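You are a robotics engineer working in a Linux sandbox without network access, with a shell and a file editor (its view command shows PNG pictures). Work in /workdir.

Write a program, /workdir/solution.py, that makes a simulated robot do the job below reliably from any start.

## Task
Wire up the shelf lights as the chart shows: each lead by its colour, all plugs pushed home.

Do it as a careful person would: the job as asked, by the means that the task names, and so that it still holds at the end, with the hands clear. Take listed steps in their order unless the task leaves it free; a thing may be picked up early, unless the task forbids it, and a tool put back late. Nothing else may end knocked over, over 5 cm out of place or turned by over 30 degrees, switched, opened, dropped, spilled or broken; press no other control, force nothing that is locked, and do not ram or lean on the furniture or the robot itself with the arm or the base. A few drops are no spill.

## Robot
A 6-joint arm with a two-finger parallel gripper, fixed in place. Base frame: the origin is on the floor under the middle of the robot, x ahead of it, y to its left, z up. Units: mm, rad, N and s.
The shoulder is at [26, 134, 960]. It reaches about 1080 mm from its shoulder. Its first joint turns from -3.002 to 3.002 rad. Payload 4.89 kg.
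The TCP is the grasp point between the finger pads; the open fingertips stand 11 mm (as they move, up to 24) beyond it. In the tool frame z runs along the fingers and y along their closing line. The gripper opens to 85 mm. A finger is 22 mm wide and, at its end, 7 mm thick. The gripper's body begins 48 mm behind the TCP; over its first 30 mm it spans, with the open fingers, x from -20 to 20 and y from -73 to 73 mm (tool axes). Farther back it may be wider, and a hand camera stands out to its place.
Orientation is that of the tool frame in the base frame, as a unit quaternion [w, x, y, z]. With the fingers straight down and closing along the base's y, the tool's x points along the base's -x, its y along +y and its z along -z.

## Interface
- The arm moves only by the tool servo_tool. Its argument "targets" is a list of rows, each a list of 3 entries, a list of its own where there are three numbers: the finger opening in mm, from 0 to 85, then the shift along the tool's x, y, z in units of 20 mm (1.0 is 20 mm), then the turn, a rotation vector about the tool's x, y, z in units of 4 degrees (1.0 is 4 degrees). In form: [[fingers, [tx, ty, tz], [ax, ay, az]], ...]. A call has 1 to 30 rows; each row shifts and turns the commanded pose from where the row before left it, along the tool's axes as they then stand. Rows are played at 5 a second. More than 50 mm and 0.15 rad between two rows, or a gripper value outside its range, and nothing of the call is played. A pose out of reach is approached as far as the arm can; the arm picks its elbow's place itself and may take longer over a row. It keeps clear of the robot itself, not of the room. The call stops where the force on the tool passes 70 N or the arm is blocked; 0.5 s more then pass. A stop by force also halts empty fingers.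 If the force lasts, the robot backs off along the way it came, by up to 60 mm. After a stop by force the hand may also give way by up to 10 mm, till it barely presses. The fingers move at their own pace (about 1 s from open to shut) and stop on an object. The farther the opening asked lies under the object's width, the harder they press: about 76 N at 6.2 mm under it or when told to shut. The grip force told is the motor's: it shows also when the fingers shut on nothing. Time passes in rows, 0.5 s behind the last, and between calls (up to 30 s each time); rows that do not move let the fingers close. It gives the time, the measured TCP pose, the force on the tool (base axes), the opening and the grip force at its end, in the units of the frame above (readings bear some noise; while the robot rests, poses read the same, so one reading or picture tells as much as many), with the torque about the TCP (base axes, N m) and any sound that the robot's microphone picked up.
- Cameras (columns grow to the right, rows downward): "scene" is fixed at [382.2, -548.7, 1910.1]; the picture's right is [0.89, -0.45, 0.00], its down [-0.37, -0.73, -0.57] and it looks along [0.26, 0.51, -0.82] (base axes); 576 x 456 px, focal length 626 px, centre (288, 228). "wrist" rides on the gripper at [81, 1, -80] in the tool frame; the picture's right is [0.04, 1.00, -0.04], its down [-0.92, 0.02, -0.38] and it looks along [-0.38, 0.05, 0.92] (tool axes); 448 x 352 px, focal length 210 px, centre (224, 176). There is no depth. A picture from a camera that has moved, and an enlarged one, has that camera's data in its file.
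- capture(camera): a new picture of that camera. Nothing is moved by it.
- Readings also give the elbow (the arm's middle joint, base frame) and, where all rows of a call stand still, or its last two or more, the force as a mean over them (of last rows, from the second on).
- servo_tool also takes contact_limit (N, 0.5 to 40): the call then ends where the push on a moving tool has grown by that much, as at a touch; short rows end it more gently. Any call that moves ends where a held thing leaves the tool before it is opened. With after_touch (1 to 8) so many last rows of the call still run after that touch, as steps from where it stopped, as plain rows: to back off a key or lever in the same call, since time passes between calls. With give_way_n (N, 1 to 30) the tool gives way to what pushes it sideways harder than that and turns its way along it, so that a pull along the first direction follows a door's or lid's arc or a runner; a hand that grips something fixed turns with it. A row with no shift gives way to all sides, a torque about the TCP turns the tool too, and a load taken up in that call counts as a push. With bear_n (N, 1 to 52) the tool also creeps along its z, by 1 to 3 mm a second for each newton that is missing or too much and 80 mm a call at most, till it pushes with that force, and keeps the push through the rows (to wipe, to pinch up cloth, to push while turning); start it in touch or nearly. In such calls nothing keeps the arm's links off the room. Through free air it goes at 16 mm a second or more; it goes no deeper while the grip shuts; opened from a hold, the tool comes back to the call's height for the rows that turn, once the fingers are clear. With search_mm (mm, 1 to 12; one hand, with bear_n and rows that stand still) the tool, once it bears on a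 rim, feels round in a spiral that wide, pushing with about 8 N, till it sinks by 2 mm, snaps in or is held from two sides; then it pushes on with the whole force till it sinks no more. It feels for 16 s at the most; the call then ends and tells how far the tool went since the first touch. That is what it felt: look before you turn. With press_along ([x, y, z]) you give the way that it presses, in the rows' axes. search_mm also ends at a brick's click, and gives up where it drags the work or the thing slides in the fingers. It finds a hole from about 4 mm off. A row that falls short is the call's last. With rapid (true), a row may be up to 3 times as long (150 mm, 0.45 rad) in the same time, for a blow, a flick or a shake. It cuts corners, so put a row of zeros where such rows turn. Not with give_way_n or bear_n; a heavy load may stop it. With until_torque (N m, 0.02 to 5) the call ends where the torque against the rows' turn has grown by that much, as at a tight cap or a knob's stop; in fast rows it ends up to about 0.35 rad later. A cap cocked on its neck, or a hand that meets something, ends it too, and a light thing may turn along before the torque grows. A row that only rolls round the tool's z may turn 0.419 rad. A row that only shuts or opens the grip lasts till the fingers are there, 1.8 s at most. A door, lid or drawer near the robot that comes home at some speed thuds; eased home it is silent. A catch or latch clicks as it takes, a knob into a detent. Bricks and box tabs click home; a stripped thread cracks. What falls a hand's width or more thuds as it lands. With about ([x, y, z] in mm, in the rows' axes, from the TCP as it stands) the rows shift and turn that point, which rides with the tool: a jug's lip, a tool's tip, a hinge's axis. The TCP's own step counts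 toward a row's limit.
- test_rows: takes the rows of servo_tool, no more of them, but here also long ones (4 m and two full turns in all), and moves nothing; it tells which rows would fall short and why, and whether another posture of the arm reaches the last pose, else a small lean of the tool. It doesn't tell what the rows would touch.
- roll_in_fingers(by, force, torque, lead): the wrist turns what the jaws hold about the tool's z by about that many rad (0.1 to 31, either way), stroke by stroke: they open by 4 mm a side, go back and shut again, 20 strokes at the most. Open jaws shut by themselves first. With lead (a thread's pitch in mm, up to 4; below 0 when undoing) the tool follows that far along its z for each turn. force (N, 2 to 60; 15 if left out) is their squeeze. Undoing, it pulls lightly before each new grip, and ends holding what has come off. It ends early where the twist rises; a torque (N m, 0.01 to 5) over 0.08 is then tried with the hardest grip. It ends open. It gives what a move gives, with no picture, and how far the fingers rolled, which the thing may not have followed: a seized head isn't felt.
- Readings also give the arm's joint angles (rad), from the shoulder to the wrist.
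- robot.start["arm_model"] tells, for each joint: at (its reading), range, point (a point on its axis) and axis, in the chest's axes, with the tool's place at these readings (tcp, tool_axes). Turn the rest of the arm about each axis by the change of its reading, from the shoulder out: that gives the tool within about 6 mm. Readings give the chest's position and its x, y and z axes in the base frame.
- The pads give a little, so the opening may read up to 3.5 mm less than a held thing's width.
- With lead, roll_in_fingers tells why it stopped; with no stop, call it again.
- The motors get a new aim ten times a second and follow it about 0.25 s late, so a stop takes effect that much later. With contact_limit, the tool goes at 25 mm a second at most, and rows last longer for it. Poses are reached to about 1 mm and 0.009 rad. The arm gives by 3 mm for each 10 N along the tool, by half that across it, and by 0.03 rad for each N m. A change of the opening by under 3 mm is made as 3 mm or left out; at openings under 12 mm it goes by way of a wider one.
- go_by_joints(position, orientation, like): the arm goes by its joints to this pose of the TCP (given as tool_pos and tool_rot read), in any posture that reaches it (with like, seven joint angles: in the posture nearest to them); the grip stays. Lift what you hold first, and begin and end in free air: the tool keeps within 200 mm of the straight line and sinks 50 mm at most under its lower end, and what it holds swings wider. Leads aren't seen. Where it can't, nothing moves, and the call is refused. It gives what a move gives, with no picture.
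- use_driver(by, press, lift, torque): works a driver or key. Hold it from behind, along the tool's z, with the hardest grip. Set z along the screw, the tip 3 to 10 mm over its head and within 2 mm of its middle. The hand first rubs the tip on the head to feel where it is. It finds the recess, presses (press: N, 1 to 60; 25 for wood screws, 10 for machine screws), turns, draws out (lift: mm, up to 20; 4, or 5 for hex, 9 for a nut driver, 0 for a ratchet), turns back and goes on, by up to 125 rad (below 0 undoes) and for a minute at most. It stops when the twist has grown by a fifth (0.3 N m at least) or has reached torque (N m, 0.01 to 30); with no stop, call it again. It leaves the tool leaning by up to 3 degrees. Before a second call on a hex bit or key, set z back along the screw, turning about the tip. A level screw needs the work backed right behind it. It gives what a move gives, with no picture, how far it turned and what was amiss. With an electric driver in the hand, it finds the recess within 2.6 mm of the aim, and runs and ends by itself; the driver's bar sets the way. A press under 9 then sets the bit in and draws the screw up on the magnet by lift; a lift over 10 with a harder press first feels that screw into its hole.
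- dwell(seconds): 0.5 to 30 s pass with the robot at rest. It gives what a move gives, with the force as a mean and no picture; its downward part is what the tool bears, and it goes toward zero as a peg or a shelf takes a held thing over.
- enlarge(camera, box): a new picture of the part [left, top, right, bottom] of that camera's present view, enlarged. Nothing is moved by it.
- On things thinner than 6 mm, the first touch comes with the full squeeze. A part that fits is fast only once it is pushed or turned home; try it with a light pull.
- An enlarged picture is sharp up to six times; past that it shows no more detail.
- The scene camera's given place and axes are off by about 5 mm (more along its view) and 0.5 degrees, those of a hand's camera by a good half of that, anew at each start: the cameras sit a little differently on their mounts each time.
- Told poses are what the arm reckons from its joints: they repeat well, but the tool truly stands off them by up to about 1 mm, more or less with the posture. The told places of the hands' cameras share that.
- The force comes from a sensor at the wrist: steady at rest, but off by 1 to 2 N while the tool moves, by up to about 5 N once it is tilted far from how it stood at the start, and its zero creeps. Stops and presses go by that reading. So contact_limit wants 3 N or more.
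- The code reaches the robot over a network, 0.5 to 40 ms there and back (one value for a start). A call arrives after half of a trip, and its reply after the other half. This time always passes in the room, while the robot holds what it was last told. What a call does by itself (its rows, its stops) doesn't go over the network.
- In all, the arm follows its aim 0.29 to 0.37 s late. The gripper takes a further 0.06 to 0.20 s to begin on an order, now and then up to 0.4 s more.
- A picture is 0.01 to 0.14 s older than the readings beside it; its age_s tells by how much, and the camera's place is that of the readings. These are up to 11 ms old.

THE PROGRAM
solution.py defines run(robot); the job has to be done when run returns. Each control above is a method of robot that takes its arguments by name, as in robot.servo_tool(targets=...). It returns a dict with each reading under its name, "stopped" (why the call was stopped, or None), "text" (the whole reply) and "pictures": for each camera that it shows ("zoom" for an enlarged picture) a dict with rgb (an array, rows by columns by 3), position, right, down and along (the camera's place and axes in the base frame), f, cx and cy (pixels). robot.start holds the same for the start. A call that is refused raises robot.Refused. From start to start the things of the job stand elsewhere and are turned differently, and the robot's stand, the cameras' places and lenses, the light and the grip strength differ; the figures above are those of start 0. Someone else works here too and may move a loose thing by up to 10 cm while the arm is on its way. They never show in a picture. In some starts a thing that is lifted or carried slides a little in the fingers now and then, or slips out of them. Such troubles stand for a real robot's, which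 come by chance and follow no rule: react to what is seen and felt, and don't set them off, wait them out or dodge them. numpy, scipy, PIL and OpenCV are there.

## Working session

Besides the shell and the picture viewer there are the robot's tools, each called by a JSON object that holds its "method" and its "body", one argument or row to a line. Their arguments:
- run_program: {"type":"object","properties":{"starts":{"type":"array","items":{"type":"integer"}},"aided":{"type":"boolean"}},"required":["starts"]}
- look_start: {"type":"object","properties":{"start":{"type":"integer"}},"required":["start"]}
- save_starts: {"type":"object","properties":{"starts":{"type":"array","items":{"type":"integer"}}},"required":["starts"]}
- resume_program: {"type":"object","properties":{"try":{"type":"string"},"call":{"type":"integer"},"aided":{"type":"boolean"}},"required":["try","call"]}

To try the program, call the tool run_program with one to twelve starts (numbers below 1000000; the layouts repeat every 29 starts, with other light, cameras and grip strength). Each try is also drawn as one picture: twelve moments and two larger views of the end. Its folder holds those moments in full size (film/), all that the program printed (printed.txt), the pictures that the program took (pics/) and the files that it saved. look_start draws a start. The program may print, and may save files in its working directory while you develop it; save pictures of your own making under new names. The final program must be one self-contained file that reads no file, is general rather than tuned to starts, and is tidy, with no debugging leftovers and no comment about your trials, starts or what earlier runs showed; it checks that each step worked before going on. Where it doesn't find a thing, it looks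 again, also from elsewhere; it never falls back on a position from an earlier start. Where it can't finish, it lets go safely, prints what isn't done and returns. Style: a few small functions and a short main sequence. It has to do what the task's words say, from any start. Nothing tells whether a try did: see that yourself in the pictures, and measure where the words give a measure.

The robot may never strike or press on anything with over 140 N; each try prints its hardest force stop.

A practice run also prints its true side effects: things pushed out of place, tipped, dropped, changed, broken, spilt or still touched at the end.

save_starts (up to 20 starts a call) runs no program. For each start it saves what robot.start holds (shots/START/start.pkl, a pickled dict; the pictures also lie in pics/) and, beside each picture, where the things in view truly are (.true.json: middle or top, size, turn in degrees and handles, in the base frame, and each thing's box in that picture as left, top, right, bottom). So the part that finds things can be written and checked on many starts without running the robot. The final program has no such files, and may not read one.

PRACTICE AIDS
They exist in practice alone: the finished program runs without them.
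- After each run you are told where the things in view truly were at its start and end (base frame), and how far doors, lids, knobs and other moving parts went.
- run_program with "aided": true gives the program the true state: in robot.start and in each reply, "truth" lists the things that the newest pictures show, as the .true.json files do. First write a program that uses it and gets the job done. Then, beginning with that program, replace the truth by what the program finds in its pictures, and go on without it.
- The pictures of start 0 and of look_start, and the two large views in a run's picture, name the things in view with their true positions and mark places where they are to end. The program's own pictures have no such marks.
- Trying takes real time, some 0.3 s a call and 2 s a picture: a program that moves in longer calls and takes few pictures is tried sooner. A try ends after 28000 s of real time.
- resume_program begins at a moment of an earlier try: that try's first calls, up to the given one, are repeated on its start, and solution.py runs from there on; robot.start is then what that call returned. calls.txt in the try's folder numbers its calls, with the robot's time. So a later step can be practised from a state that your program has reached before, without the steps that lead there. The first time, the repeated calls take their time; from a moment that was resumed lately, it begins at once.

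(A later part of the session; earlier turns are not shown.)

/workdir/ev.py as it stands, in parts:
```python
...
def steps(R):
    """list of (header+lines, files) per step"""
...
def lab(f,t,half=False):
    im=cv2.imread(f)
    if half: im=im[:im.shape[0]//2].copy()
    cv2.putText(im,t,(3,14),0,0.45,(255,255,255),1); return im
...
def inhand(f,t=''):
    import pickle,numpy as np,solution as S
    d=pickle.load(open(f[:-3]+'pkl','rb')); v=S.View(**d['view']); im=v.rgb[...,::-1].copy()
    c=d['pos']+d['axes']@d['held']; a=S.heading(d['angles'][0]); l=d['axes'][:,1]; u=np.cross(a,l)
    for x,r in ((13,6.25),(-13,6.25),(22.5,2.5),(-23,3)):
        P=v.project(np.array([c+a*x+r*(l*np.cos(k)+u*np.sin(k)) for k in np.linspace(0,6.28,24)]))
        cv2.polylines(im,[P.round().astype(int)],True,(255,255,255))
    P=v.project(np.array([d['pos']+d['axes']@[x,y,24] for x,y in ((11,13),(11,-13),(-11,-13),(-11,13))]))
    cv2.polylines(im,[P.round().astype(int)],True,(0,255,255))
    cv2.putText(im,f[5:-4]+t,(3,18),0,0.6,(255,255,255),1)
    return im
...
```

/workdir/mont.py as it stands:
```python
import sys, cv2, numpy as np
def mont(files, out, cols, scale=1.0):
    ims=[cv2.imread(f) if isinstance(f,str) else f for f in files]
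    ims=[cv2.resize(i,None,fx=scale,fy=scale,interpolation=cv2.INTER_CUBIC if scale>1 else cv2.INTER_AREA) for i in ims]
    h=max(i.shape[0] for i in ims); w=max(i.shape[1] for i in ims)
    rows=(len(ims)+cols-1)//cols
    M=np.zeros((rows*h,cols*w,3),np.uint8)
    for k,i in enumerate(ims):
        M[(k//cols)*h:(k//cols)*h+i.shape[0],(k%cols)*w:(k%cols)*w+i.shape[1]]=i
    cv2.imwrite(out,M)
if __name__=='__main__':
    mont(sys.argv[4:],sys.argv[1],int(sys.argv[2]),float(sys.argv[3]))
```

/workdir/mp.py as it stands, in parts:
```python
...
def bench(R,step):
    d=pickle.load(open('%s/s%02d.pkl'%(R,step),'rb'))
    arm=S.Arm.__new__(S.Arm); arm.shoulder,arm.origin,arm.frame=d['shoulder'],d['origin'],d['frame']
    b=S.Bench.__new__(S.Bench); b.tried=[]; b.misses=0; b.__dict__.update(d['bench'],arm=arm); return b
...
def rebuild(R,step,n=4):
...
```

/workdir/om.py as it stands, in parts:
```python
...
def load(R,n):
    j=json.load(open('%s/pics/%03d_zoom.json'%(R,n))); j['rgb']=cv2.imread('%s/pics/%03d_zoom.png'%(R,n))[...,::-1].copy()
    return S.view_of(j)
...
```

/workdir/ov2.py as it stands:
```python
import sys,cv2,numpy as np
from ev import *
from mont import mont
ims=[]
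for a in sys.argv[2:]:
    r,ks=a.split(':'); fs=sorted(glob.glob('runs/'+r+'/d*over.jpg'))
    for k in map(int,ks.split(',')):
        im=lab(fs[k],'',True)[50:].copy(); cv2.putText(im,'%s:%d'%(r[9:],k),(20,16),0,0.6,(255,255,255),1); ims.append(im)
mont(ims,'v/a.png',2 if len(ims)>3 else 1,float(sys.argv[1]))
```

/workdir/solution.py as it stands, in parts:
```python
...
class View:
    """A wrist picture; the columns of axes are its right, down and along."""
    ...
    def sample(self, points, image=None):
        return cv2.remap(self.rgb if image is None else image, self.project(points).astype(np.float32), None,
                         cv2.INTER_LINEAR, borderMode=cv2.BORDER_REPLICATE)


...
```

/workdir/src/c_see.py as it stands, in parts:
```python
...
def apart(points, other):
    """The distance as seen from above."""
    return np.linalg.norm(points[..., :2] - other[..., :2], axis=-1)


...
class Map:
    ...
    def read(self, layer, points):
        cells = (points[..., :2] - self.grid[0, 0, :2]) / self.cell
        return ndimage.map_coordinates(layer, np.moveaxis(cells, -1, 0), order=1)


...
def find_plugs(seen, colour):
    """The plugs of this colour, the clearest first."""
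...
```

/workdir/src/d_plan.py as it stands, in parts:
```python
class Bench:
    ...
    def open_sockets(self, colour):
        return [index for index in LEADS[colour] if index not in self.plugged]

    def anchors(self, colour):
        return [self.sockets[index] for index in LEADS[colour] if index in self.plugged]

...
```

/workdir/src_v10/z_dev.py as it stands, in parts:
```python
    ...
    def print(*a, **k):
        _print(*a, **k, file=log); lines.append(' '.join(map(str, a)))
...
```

```bash
cd /workdir && python3 ov2.py 0.75 052_start310018:8,9,10,13,16,19,22,45 && python3 - <<'EOF'
from ev import *
from mont import mont
st=steps('runs/052_start310018')
ims=[]
for k in (12,22,26,37):
    ims+=[lab(f,str(k)) for f in st[k][1] if 'close' in f]
st=steps('runs/052_start310016')
for k in (2,15,16):
    ims+=[lab(f,str(k)) for f in st[k][1] if 'close' in f]
mont(ims,'v/b.png',7)
EOF
tail -32 runs/052_start310018/log.txt | cut -c1-120
```

```text
90 t 2544.5 ('green', array([-66., 291.,   5.]), 0.97, 102, False, 7.5)
   recheck None
   FAILED could not be gripped
The green lead could not be gripped; looking again.
91 t 2566.4 None
92 t 2578.2 None
   closer [-19. 376.   5.] 0.67 0
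93 t 2594.2 ('green', array([-40., 335.,   5.]), 1.12, 54, False, 5.6)
   recheck None
   FAILED could not be gripped
The green lead could not be gripped; looking again.
94 t 2613.4 None
95 t 2625.5 None
   closer [-18. 376.   5.] 0.68 0
96 t 2639.7 None
   seat 0 [-1.9  0.6  0. ] 0.07 0.93
   seat 1 [-2.1  0.   0. ] 0.0 0.92
   seat 2 [-3.6 -1.2  0. ] -0.04 0.9
   seat 3 [-4.2 -1.5  0. ] -0.02 0.91
   seat 4 [-4.5  0.7  0. ] 0.07 0.88
   seat 6 [-3.5  1.6  0. ] 0.01 0.91
   seat 7 [-3.8 -1.3  0. ] -0.04 0.9
   seat 8 [-3.1 -0.6  0. ] -0.01 0.92
   seat 9 [-2.  0.  0.] 0.0 0.93
   closer [-12. 393.   5.] 0.7 0
97 t 2694.7 ('green', array([-79., 271.,   5.]), 1.02, 126, False, 7.6)
   recheck None
   FAILED could not be gripped
The green lead could not be gripped; looking again.
98 t 2716.7 None
99 t 2728.8 None
Not done: a plug has not snapped home on these leads: green.
```

View /workdir/v/a.png

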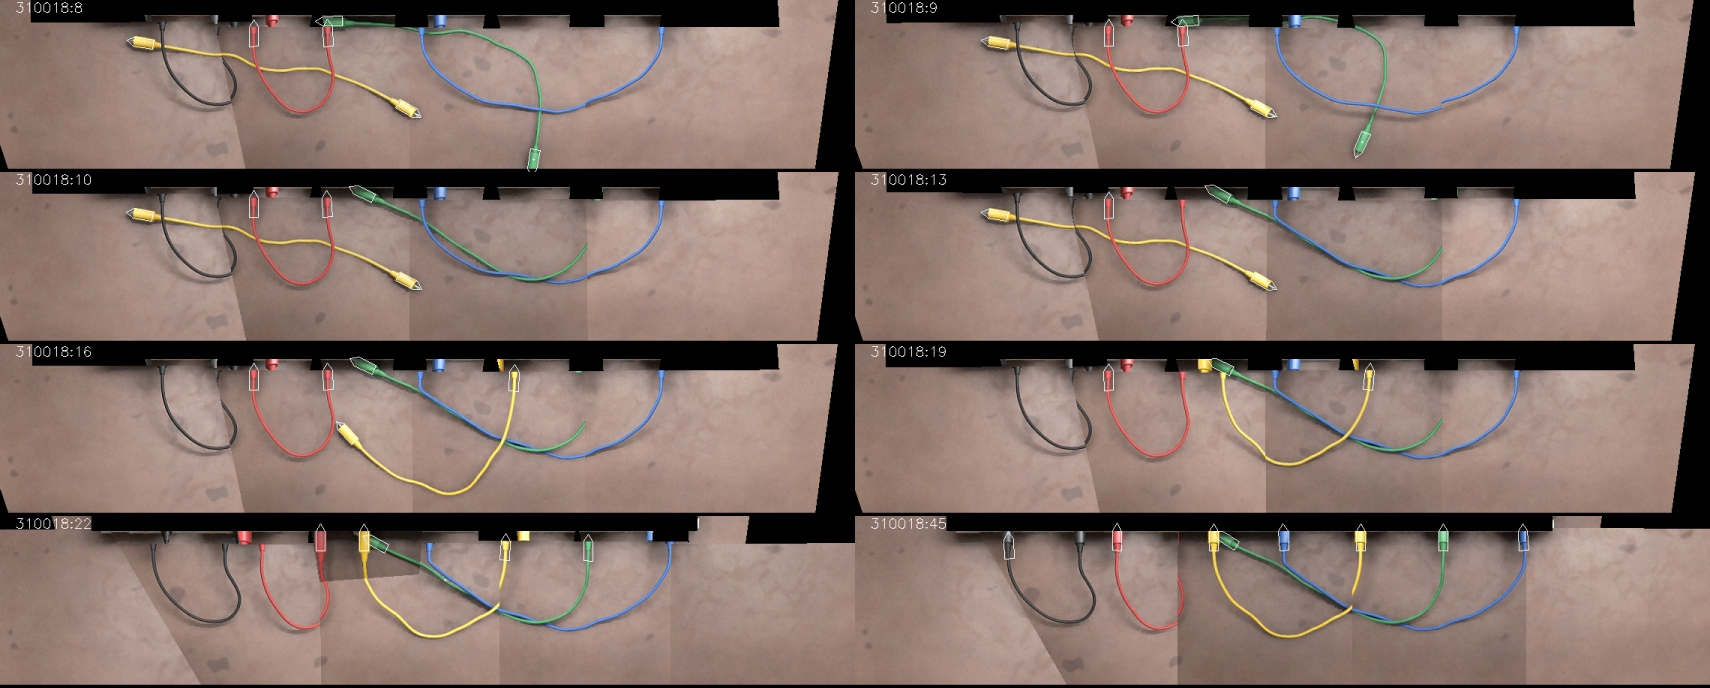

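View /workdir/v/b.png

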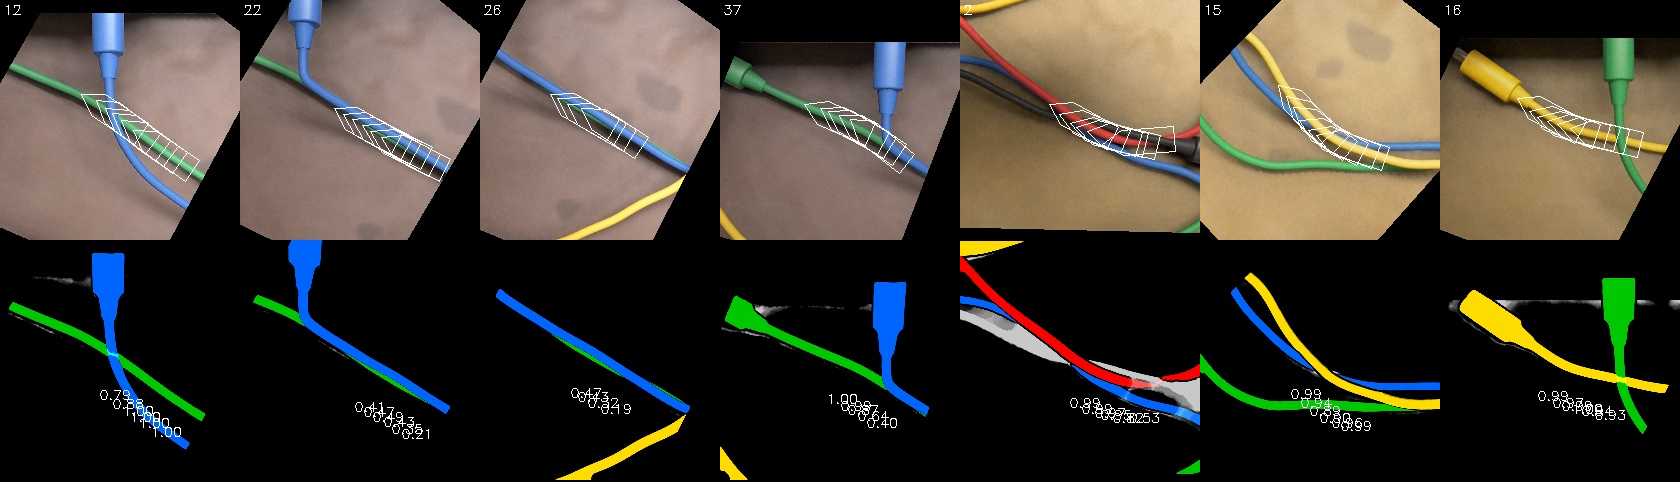

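```bash
cd /workdir && grep -v press runs/052_start310017/log.txt | cut -c1-130 | sed -n 3,100p; python3 ov2.py 0.75 052_start310017:3,4,5,6,7,11,12,13 && python3 - <<'EOF'
from ev import *
from mont import mont
st=steps('runs/052_start310017')
fs=st[-1][1]
print(fs)
ims=[inhand(f) for f in fs if f.endswith('png')]+[cv2.resize(lab(f,f[-13:],True),None,fx=1.46,fy=1.46) for f in fs if 'seat' in f][:6]
mont(ims,'v/b.png',4,0.9)
EOF
```

```text
table 1.2 edge -211.0
0 t 81.8 ('blue', array([-48., 340.,   5.]), 5.11, 108, False, -1.5)
   recheck (array([-45.8, 338.1,   2.2]), array([5.1, 0.1, 0. ]), 0.98, False)
   touch 0.1 off [-0.  -0.5  0.1] force 52.8 width 2.5
   aside [-106.  470.   16.] 5.28  
1 t 128.9 ('black', array([-151.,  101.,    5.]), 2.63, 0, True, 0.1)
   recheck (array([-150.8,  100.4,    6.2]), array([2.7, 0.1, 0. ]), 0.89, True)
   touch -0.0 off [-0.2 -0.4 -0. ] force 53.2 width 11.9
   tail aim [-156.  497.    5.] 35.0 end 686.8853929063015
   push snap False 2.2 [-19.4  -5.1   2.8] 11.9
   seat 0 [-3.   1.4  0. ] 0.07 0.8
   closer [-102.  451.    5.] 0.7 0
2 t 226.6 ('black', array([-102.,  451.,    5.]), 4.99, 0, True, 0.7)
   recheck (array([-102.4,  452. ,    6.2]), array([4.9, 0. , 0. ]), 0.81, True)
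   touch 4.5 off [-0.   0.2 -3.8] force 53.0 width 11.9
   aside [-156.  470.   30.] 4.93  
3 t 271.2 ('black', array([-157.,  475.,    5.]), 4.67, 0, True, 0.0)
   recheck (array([-156.5,  475.1,    6.2]), array([4.6, 0. , 0. ]), 0.84, True)
   touch -0.0 off [0.2 0.5 0. ] force 52.9 width 11.9
   push snap False 2.3 [-1.2  0.   2. ] 11.9
   seat 1 [-0.5  1.1  0. ] 0.06 0.9
   closer [-11. -27.   5.] 1.0 10
4 t 342.2 ('red', array([-59., 128.,   5.]), 1.83, 0, True, 0.0)
   recheck (array([-60. , 129.3,   6.2]), array([1.8, 0. , 0. ]), 0.98, True)
   touch -0.1 off [-0.3  0.4 -0.1] force 52.3 width 11.9
   tail aim [-73. 316.   5.] 38.0 end 553.3289682149009
   push snap False 3.6 [-20.1  -3.6   2.9] 11.9
   seat 2 [-1.   1.5  0. ] 0.07 0.88
5 t 425.3 ('red', array([-98., 325.,   5.]), 5.04, 0, True, 0.7)
   recheck (array([-98.7, 324.9,   6.2]), array([5., 0., 0.]), 0.99, True)
   touch 3.7 off [-0.  -0.5  3.9] force 53.0 width 12.2
   aside [-66. 290.  30.] 5.03  
6 t 468.7 ('red', array([-71., 309.,   5.]), 5.05, 0, True, 0.0)
   recheck (array([-71.3, 308.2,   6.2]), array([5., 0., 0.]), 0.99, True)
   touch -0.1 off [-0.6 -1.   0. ] force 52.6 width 11.9
   push snap True -0.4 [-15.5   0.1   2.5] 11.9
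   seat 3 [-0.1  0.6  0. ] 0.03 0.93
7 t 531.1 ('blue', array([-64., 368.,   5.]), 4.88, 0, True, 0.2)
   recheck (array([-64.5, 369.1,   6.2]), array([4.9, 0. , 0. ]), 0.97, True)
   touch 0.3 off [-0.1 -0.3  0.3] force 52.2 width 11.9
   tail aim [-153.  363.    5.] 38.0 end -15.220832811815
   push snap True 0.3 [-12.5   1.5   1.9] 11.9
   seat 9 [-0.4  0.   0. ] 0.0 0.98
8 t 612.0 ('blue', array([-141.,  349.,    5.]), 1.4, 0, True, 0.0)
   recheck (array([-140.7,  349.6,    6.2]), array([1.4, 0. , 0. ]), 0.99, True)
   touch 0.2 off [ 0.5 -0.1  0.2] force 53.2 width 11.9
   push snap False 1.9 [-16.7  -0.4   3.4] 11.9
   seat 6 [0. 0. 0.] 0.0 0.92
9 t 673.6 ('green', array([-133.,  216.,    5.]), 4.52, 0, True, 0.0)
   recheck (array([-132.5,  216.3,    6.2]), array([4.5, 0. , 0. ]), 0.98, True)
   touch 0.1 off [-0.2 -0.3  0.2] force 52.6 width 11.9
   tail aim [-154.  408.    5.] 37.0 end 56.29388262080414
   push snap False 3.6 [-1.4  0.5 -0.2] 11.9
   seat 8 [0.1 0.  0. ] 0.0 0.96
10 t 750.1 ('green', array([-148.,  421.,    5.]), 1.52, 0, True, 0.0)
   recheck (array([-147.5,  421.5,    6.2]), array([1.5, 0. , 0. ]), 0.98, True)
   touch 0.1 off [-0.1 -0.   0.1] force 53.1 width 11.9
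   push snap False 4.3 [-1.9  0.3  2.1] 11.9
   seat 5 [-0.   0.5  0. ] 0.0 0.95
11 t 817.2 ('yellow', array([-47., 382.,   5.]), 5.25, 0, True, 0.0)
   recheck (array([-47.5, 383.1,   6.2]), array([5.3, 0. , 0. ]), 1.0, True)
   touch 0.1 off [-0.  -0.4  0.1] force 52.7 width 11.9
   tail aim [-154.  408.    5.] 30.0 end 19.77626301782277
   push snap False 3.9 [-1.7 -0.5  1.6] 11.9
   seat 7 [-0.1  0.7  0. ] 0.03 0.92
12 t 911.0 ('yellow', array([-124.,  429.,    5.]), 0.94, 0, True, 0.0)
   recheck (array([-123. ,  431.1,    6.2]), array([0.9, 0. , 0. ]), 0.97, True)
   touch 0.1 off [-0.3  0.   0.1] force 52.6 width 11.9
   push snap False 4.3 [-1.4  1.1  2.6] 11.9
   [call 491 t 967 stopped in row 2: the force on the tool changed by as much as was asked; the commanded pose now lies on the ro 
   seat 4 [-2.8  0.4  0. ] -0.07 0.89
   again 4 6.5
   seat 0 [-5.  0.  0.] 0.0 0.82
   again 0 5.8
   seat 1 [-0.4  0.8  0. ] 0.05 0.88
   seat 2 [-1.1 -1.9  0. ] 0.05 0.85
   seat 3 [-1.2 -0.9  0. ] 0.08 0.85
   seat 4 [-4.1  2.5  0. ] 0.0 0.92
   seat 5 [0.5 0.  0. ] 0.0 0.95
   seat 6 [0.2 0.8 0. ] 0.04 0.92
   seat 7 [-1.1 -0.3  0. ] -0.02 0.92
   seat 8 [1. 0. 0.] 0.0 0.97
   seat 9 [-0.5  0.5  0. ] 0.0 0.98
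All ten plugs are home.
['runs/052_start310017/d055_over.jpg', 'runs/052_start310017/d056_close.jpg', 'runs/052_start310017/d057_taken.png', 'runs/052_start310017/d058_before.png', 'runs/052_start310017/d059_seat.jpg', 'runs/052_start310017/d060_again.png', 'runs/052_start310017/d061_again.png', 'runs/052_start310017/d062_seat.jpg', 'runs/052_start310017/d063_again.png', 'runs/052_start310017/d064_again.png', 'runs/052_start310017/d065_seat.jpg', 'runs/052_start310017/d066_seat.jpg', 'runs/052_start310017/d067_seat.jpg', 'runs/052_start310017/d068_seat.jpg', 'runs/052_start310017/d069_seat.jpg', 'runs/052_start310017/d070_seat.jpg', 'runs/052_start310017/d071_seat.jpg', 'runs/052_start310017/d072_seat.jpg', 'runs/052_start310017/d073_seat.jpg']
```

View /workdir/v/a.png

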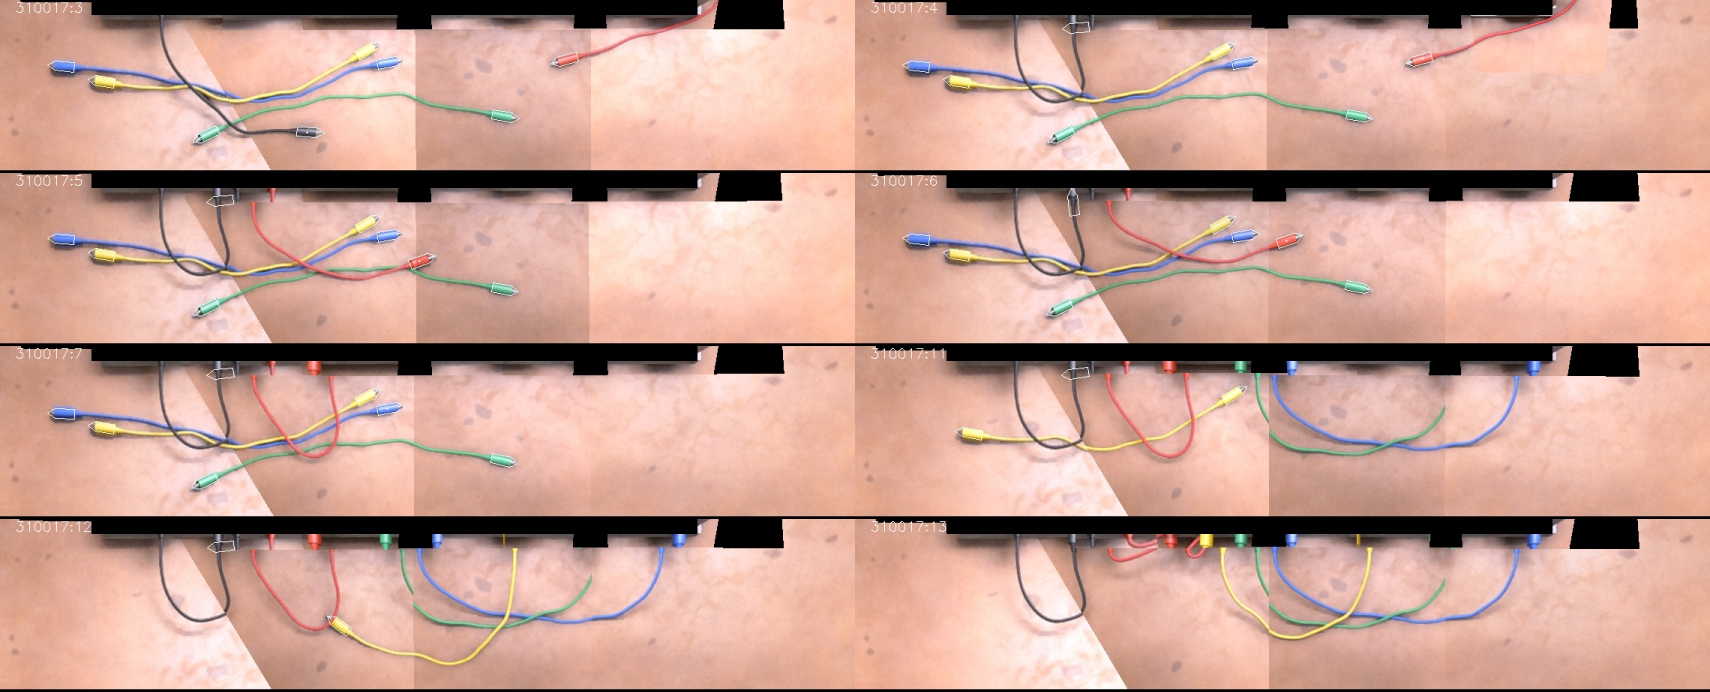

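View /workdir/v/b.png

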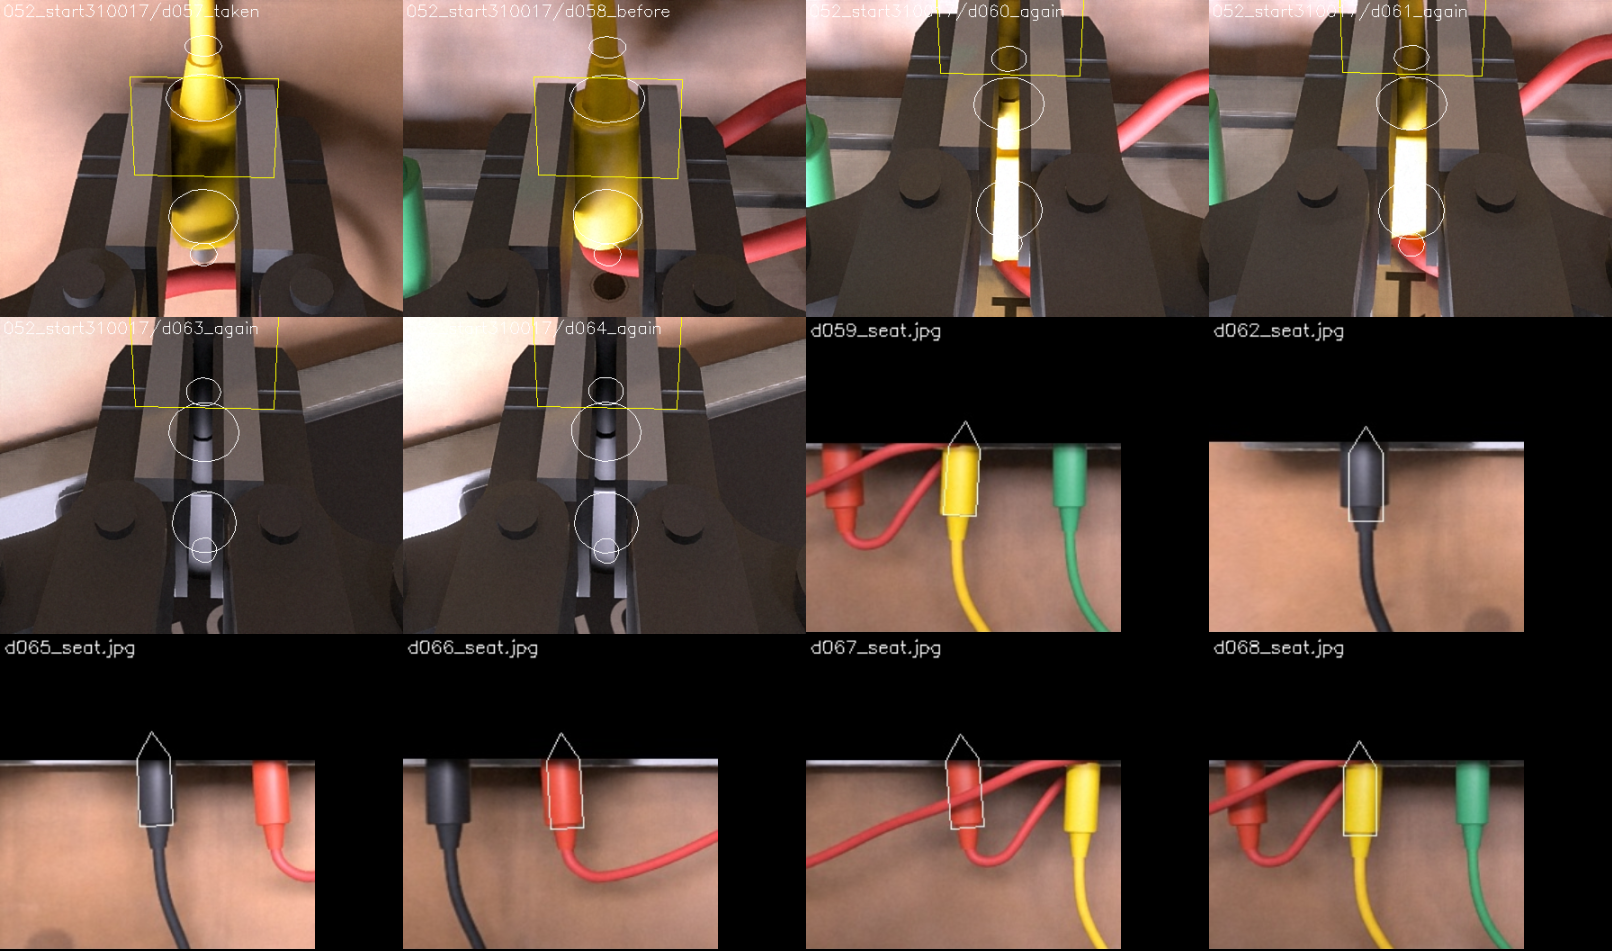

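```bash
cd /workdir && ./build.sh && cp solution.py dev.py && cp final_v10.py solution.py && sed -i 's/solution as S/dev as S/' mp.py ev.py && cat > build.sh <<'EOF'
#!/bin/bash
cd /workdir
cat src/[a-e]_*.py dbg.py src/z_dev.py > dev.py
python3 -c "import dev"
if [ "$1" = final ]; then cat src/[a-e]_*.py | grep -v '#DEV' > solution.py; fi
if [ "$1" = dev ]; then cp dev.py solution.py; fi
EOF
cat > hk.py <<'EOF'
import glob,pickle,numpy as np,cv2,dev as S,re
from ev import *
from mont import mont
out=[]
for R in sorted(glob.glob('runs/0[345]*')):
    if not os.path.exists(R+'/log.txt'): continue
    try: st=steps(R)
    except Exception as e: continue
    for k,(t,fs) in enumerate(st):
        for f in fs:
            if 'before' not in f: continue
            m=re.search(r"\('(\w+)'",t.split('\n')[0])
            if not m: continue
            d=pickle.load(open(f[:-3]+'pkl','rb')); v=S.View(**d['view'])
            c=d['pos']+d['axes']@d['held']
            g=c+np.stack(np.broadcast_arrays(*np.mgrid[12:34:0.25,-7:7:0.25],0),-1)
            hsv=cv2.cvtColor(v.sample(g),cv2.COLOR_RGB2HSV); h,s,val=[hsv[...,i].astype(int) for i in range(3)]
            M={'red':((h<6)|(h>172))&(s>150)&(val>60),'green':(h>50)&(h<90)&(s>110)&(val>40),'blue':(h>102)&(h<125)&(s>130)&(val>50)}
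            out.append((max(M[c].mean() for c in M if c!=m.group(1)),f,k,m.group(1)))
out.sort(reverse=True); print(len(out)); 
for o in out[:12]: print(o)
mont([inhand(o[1]) for o in out[:12]],'v/a.png',4,0.8)
EOF
python3 hk.py
```

```text
795
(0.09009740259740259, 'runs/052_start310017/d058_before.png', 12, 'yellow')
(0.0689935064935065, 'runs/035_start2912/d022_before.png', 4, 'red')
(0.052353896103896104, 'runs/032_start14/d009_before.png', 1, 'black')
(0.00487012987012987, 'runs/046_start8714/d014_before.png', 2, 'red')
(0.0, 'runs/052_start310020/d070_before.png', 17, 'yellow')
(0.0, 'runs/052_start310020/d065_before.png', 16, 'yellow')
(0.0, 'runs/052_start310020/d060_before.png', 15, 'green')
(0.0, 'runs/052_start310020/d055_before.png', 14, 'green')
(0.0, 'runs/052_start310020/d047_before.png', 12, 'blue')
(0.0, 'runs/052_start310020/d042_before.png', 11, 'blue')
(0.0, 'runs/052_start310020/d037_before.png', 10, 'red')
(0.0, 'runs/052_start310020/d023_before.png', 5, 'red')
```

View /workdir/v/a.png

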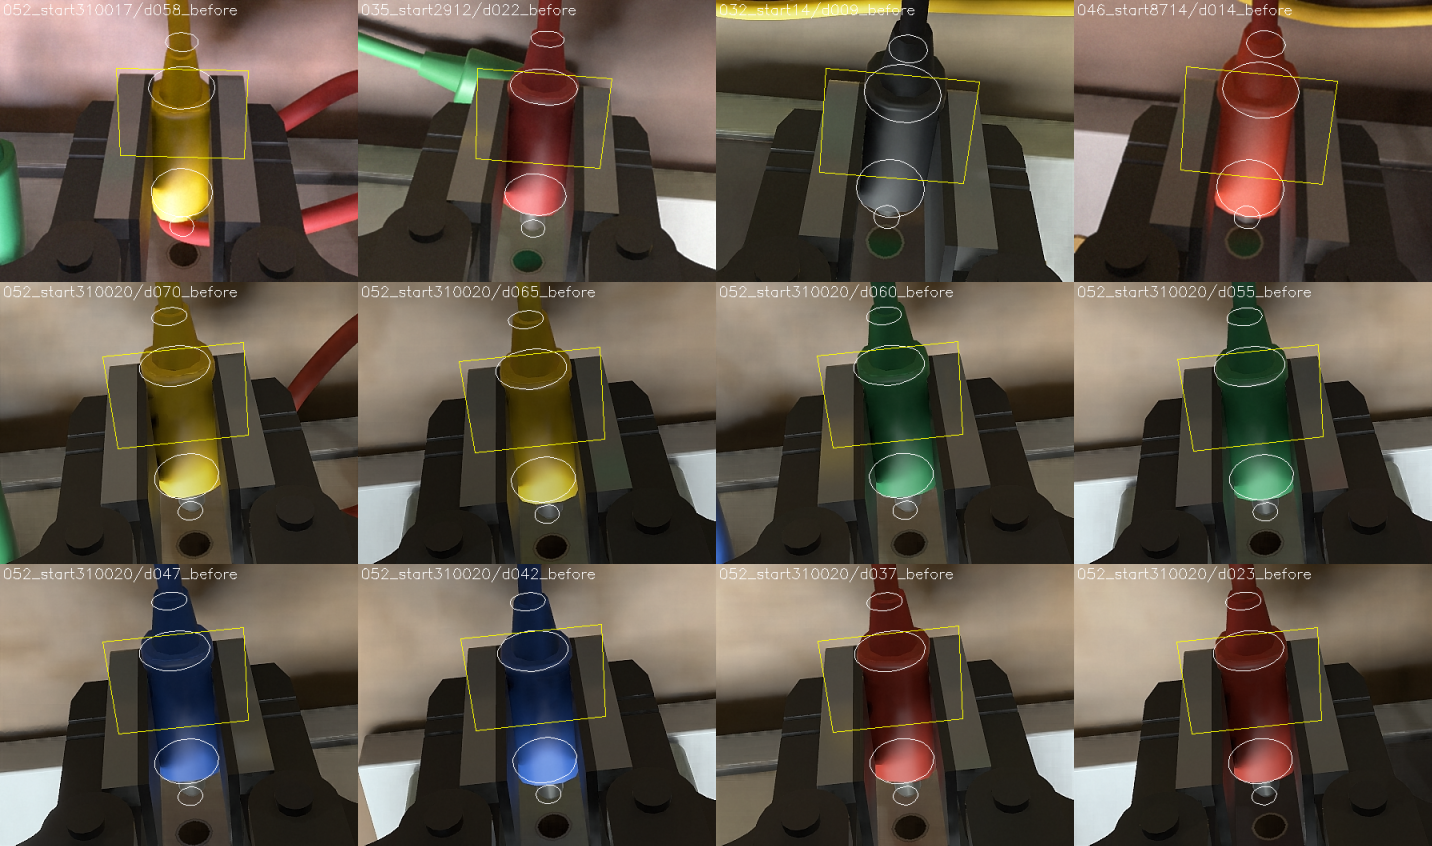

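```bash
cd /workdir && cat > tl.py <<'EOF'
from mp import *
from ev import steps,lab
import re,os
from multiprocessing import Pool
def one(R):
    rows=[]; st=steps(R)
    for k,(t,fs) in enumerate(st[:-1]):
        m=re.search(r'tail aim \[\s*(\S+)\s+(\S+)',t)
        if not m or 'FAILED' in t: continue
        h=re.search(r"\('(\w+)', array\(\[\s*(\S+),\s*(\S+),.*?(True|False), (\S+)\)",t.split('\n')[0]); c=h.group(1); g=np.array([float(h.group(2)),float(h.group(3)),5])
        try: b,s=rebuild(R,k); b2,s2=rebuild(R,k+1)
        except Exception as e: continue
        P=[p for p in S.find_plugs(s,c) if S.apart(p.pos,g)>40][:1]
        a=b2.anchors(c)
        if not a: continue
        Q=[p for p in S.find_plugs(s2,c) if S.apart(p.pos,a[0])>45][:1]
        n=0
        for j in range(k+1,len(st)):
            if not bench(R,j).open_sockets(c): break
            n+=1
        rows.append((R[5:],k,c,g[:2].tolist(),P[0].pos[:2].round().tolist() if P else None,[float(m.group(1)),float(m.group(2))],Q[0].pos[:2].round().tolist() if Q else None,n,float(h.group(5))))
    return rows
if __name__=='__main__':
    Rs=[R for R in sorted(glob.glob('runs/04[0-9]*')+glob.glob('runs/052*')) if os.path.exists(R+'/s05.pkl') and 'BA' in open(R+'/log.txt').read(50)]
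    rows=sum(Pool(2).map(one,Rs),[]); pickle.dump(rows,open('v/tails.pkl','wb')); print(len(Rs),len(rows))
    print('hard or by rail after')
    for r in rows:
        if r[7]>2 or r[6] is None or r[6][0]>-45: print(*r)
    print('by rail before')
    for r in rows:
        if r[4] is None or r[4][0]>-45: print(*r)
EOF
time python3 tl.py; python3 - <<'EOF'
from ev import *
from mont import mont
st=steps('runs/052_start310017'); st2=steps('runs/052_start310020')
mont([f for f in st[12][1]+st2[17][1] if 'close' in f or 'seat' in f][:2]+[f for f in st2[17][1] if 'close' in f or 'seat' in f][:2],'v/a.png',4,1.5)
EOF
```

```text
42 209
hard or by rail after
042_start2910 0 black [-152.0, 188.0] [-166.0, -96.0] [-63.0, 446.0] [-105.0, 441.0] 23 0.0
042_start2910 30 blue [-142.0, 877.0] [-151.0, 448.0] [-79.0, 386.0] None 29 0.1
042_start2910 49 green [-137.0, 85.0] [-128.0, 468.0] [-153.0, 411.0] [-132.0, 421.0] 3 6.0
042_start5800 1 black [-149.0, 185.0] [-178.0, -96.0] [-154.0, 494.0] [-135.0, 442.0] 54 0.0
042_start5800 16 red [-82.0, 119.0] [-66.0, -122.0] [-156.0, 363.0] [-143.0, 329.0] 3 6.1
042_start5800 22 blue [-159.0, 454.0] None [-156.0, 361.0] [-119.0, 363.0] 7 6.0
042_start5800 36 green [-68.0, 152.0] None [-154.0, 410.0] [-115.0, 439.0] 6 6.0
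042_start5800 45 yellow [-72.0, 366.0] [-73.0, 718.0] [-154.0, 410.0] [-111.0, 406.0] 3 6.0
042_start5804 2 black [-155.0, 108.0] [-178.0, -161.0] [-150.0, 491.0] [-123.0, 447.0] 6 0.0
042_start5804 14 blue [-72.0, 332.0] [-7.0, 666.0] [-148.0, 365.0] [-70.0, 342.0] 13 0.1
042_start5804 30 yellow [-47.0, 510.0] [-125.0, 855.0] [-152.0, 413.0] None 1 0.0
042_start5806 4 black [-83.0, 86.0] [-102.0, -141.0] [-92.0, 456.0] [-116.0, 459.0] 4 0.1
042_start5806 15 yellow [-52.0, 263.0] [-53.0, 618.0] [-153.0, 411.0] [-34.0, 470.0] 2 0.0
042_start5812 8 blue [-135.0, 329.0] [-142.0, 740.0] [-74.0, 387.0] [-113.0, 393.0] 3 0.7
042_start5815 1 black [-175.0, 180.0] [-110.0, -65.0] [-59.0, 444.0] [-155.0, 469.0] 3 0.1
042_start5815 16 blue [-62.0, 395.0] [-67.0, 814.0] [-153.0, 355.0] [-109.0, 381.0] 9 0.0
046_start2910 0 black [-152.0, 188.0] [-166.0, -96.0] [-63.0, 446.0] [-104.0, 440.0] 3 0.0
046_start2910 5 red [-76.0, 100.0] [-60.0, -118.0] [-62.0, 312.0] [-70.0, 332.0] 15 0.0
046_start5800 1 black [-149.0, 185.0] [-178.0, -96.0] [-153.0, 493.0] [-135.0, 442.0] 4 0.0
046_start5804 2 black [-155.0, 109.0] [-179.0, -161.0] [-150.0, 491.0] [-122.0, 445.0] 3 0.0
046_start8701 0 black [-164.0, 180.0] [-103.0, -97.0] [-62.0, 446.0] [-88.0, 460.0] 3 0.0
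046_start8705 6 blue [-200.0, 295.0] [-139.0, 728.0] [-91.0, 355.0] [-143.0, 357.0] 3 0.0
046_start8708 8 green [-194.0, 181.0] [-8.0, 440.0] [-153.0, 413.0] [-11.0, 374.0] 2 0.2
046_start8709 11 green [-75.0, 148.0] [-63.0, 554.0] [-153.0, 411.0] [-40.0, 430.0] 4 0.0
046_start8714 2 red [-41.0, 226.0] [-47.0, -53.0] [-134.0, 345.0] [-109.0, 314.0] 7 0.3
046_start8714 15 green [-82.0, 191.0] [-70.0, 580.0] [-151.0, 413.0] None 2 0.0
046_start8714 18 yellow [-132.0, 345.0] [-54.0, 701.0] [-151.0, 413.0] [-106.0, 484.0] 8 0.0
046_start8718 0 black [-182.0, 171.0] [-97.0, -93.0] [-163.0, 503.0] None 5 0.1
049_start11602 5 red [-64.0, 327.0] [-98.0, 55.0] [-126.0, 341.0] [-141.0, 341.0] 3 0.1
049_start11602 13 green [-70.0, 154.0] None [-117.0, 404.0] [-77.0, 421.0] 3 0.0
049_start11614 9 green [-75.0, 210.0] [-68.0, 586.0] [-153.0, 413.0] [-91.0, 437.0] 3 0.0
049_start8717 8 green [-83.0, 114.0] [-15.0, 491.0] [-152.0, 411.0] [-27.0, 418.0] 2 0.0
049_start8720 0 black [-183.0, 240.0] [-141.0, -26.0] [-157.0, 498.0] [-136.0, 449.0] 3 0.0
049_start8725 3 red [-69.0, 186.0] [-110.0, -93.0] [-120.0, 351.0] [-119.0, 331.0] 3 0.0
049_start8727 10 yellow [-73.0, 229.0] [-104.0, 579.0] [-153.0, 411.0] [-31.0, 464.0] 2 0.0
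052_start310016 1 black [-56.0, 91.0] [-148.0, -177.0] [-88.0, 454.0] [-131.0, 445.0] 5 0.3
052_start310016 13 yellow [-50.0, 243.0] [-60.0, 590.0] [-153.0, 411.0] [-19.0, 417.0] 9 0.0
052_start310018 9 green [-170.0, 208.0] [-8.0, 440.0] [-152.0, 413.0] [-10.0, 398.0] 90 0.0
052_start310018 15 yellow [-125.0, 342.0] [-37.0, 693.0] [-152.0, 413.0] [-101.0, 421.0] 3 6.0
052_start310020 0 black [-151.0, 189.0] [-165.0, -96.0] [-63.0, 446.0] [-104.0, 440.0] 3 0.0
052_start310020 5 red [-75.0, 100.0] [-59.0, -119.0] [-61.0, 312.0] [-68.0, 333.0] 5 0.0
by rail before
042_start2005 11 blue [-77.0, 329.0] [-10.0, 750.0] [-72.0, 374.0] [-59.0, 369.0] 1 0.0
042_start5800 22 blue [-159.0, 454.0] None [-156.0, 361.0] [-119.0, 363.0] 7 6.0
042_start5800 36 green [-68.0, 152.0] None [-154.0, 410.0] [-115.0, 439.0] 6 6.0
042_start5802 11 green [-66.0, 121.0] None [-108.0, 396.0] [-90.0, 416.0] 2 0.0
042_start5804 14 blue [-72.0, 332.0] [-7.0, 666.0] [-148.0, 365.0] [-70.0, 342.0] 13 0.1
042_start5807 4 red [-60.0, 129.0] None [-154.0, 368.0] [-122.0, 319.0] 2 0.0
042_start5811 3 red [-122.0, 218.0] [-42.0, -35.0] [-124.0, 339.0] [-120.0, 334.0] 1 0.0
042_start5811 8 green [-150.0, 364.0] [-22.0, 32.0] [-153.0, 410.0] [-127.0, 434.0] 1 4.2
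042_start5812 14 yellow [-109.0, 293.0] [-35.0, 621.0] [-153.0, 411.0] [-95.0, 381.0] 1 0.9
042_start5815 28 yellow [-59.0, 498.0] [-14.0, 807.0] [-153.0, 412.0] [-93.0, 386.0] 1 0.0
042_start5821 4 red [-71.0, 128.0] [-30.0, -56.0] [-136.0, 347.0] [-100.0, 325.0] 1 0.0
042_start5821 9 green [-87.0, 120.0] [-30.0, 492.0] [-153.0, 411.0] [-48.0, 427.0] 1 0.1
042_start5823 11 yellow [-71.0, 413.0] [-14.0, 730.0] [-152.0, 413.0] [-130.0, 396.0] 1 0.0
046_start5800 14 green [-66.0, 182.0] None [-153.0, 410.0] [-101.0, 442.0] 2 0.0
046_start5804 10 blue [-93.0, 201.0] [-9.0, 636.0] [-88.0, 384.0] [-70.0, 389.0] 2 0.0
046_start8708 8 green [-194.0, 181.0] [-8.0, 440.0] [-153.0, 413.0] [-11.0, 374.0] 2 0.2
046_start8708 11 yellow [-126.0, 340.0] [-40.0, 693.0] [-153.0, 413.0] [-103.0, 418.0] 1 0.0
046_start8709 2 black [-76.0, 282.0] [-28.0, 0.0] [-161.0, 502.0] [-127.0, 457.0] 2 0.1
046_start8713 11 yellow [-94.0, 354.0] [-21.0, 637.0] [-153.0, 412.0] [-109.0, 422.0] 1 0.0
046_start8716 0 black [-46.0, 105.0] [-12.0, -160.0] [-53.0, 443.0] [-94.0, 452.0] 2 0.1
046_start8716 3 red [-54.0, 183.0] [-20.0, -91.0] [-97.0, 334.0] [-93.0, 326.0] 1 0.0
046_start8716 12 yellow [-57.0, 364.0] [-32.0, 681.0] [-151.0, 414.0] [-102.0, 402.0] 1 0.0
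046_start8718 7 red [-103.0, 160.0] [-33.0, -97.0] [-71.0, 315.0] [-97.0, 320.0] 2 0.0
046_start8718 16 yellow [-85.0, 384.0] [-40.0, 720.0] [-152.0, 411.0] [-131.0, 414.0] 1 0.0
049_start11602 13 green [-70.0, 154.0] None [-117.0, 404.0] [-77.0, 421.0] 3 0.0
049_start11614 2 red [-32.0, 209.0] [-39.0, -46.0] [-142.0, 351.0] [-149.0, 327.0] 1 0.2
049_start8717 8 green [-83.0, 114.0] [-15.0, 491.0] [-152.0, 411.0] [-27.0, 418.0] 2 0.0
049_start8717 11 yellow [-82.0, 412.0] [-30.0, 734.0] [-152.0, 411.0] [-133.0, 377.0] 1 0.0
049_start8719 2 red [-55.0, 173.0] [-41.0, -102.0] [-151.0, 358.0] [-146.0, 342.0] 1 0.0
049_start8719 9 green [-128.0, 30.0] [-31.0, 382.0] [-94.0, 401.0] [-49.0, 366.0] 1 0.0
049_start8720 10 green [-49.0, 108.0] None [-154.0, 410.0] [-114.0, 428.0] 2 0.0
049_start8724 8 blue [-85.0, 304.0] [-24.0, 742.0] [-153.0, 363.0] [-109.0, 356.0] 1 0.0
049_start8725 11 green [-76.0, 90.0] [-43.0, 492.0] [-153.0, 411.0] [-50.0, 430.0] 2 0.0
049_start8727 2 red [-66.0, 206.0] [-37.0, -69.0] [-147.0, 357.0] [-107.0, 319.0] 2 0.0
049_start8728 11 yellow [-91.0, 391.0] [-43.0, 681.0] [-155.0, 412.0] [-126.0, 427.0] 1 0.0
052_start310017 4 red [-59.0, 128.0] None [-73.0, 316.0] [-98.0, 325.0] 2 0.0
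052_start310018 3 red [-104.0, 280.0] [-43.0, 28.0] [-81.0, 318.0] [-76.0, 315.0] 1 0.0
052_start310018 9 green [-170.0, 208.0] [-8.0, 440.0] [-152.0, 413.0] [-10.0, 398.0] 90 0.0
052_start310018 15 yellow [-125.0, 342.0] [-37.0, 693.0] [-152.0, 413.0] [-101.0, 421.0] 3 6.0
052_start310019 0 black [-42.0, 259.0] [-20.0, -18.0] [-154.0, 497.0] [-122.0, 456.0] 2 0.3
real	1m52.449s
user	3m6.177s
sys	0m11.743s
```

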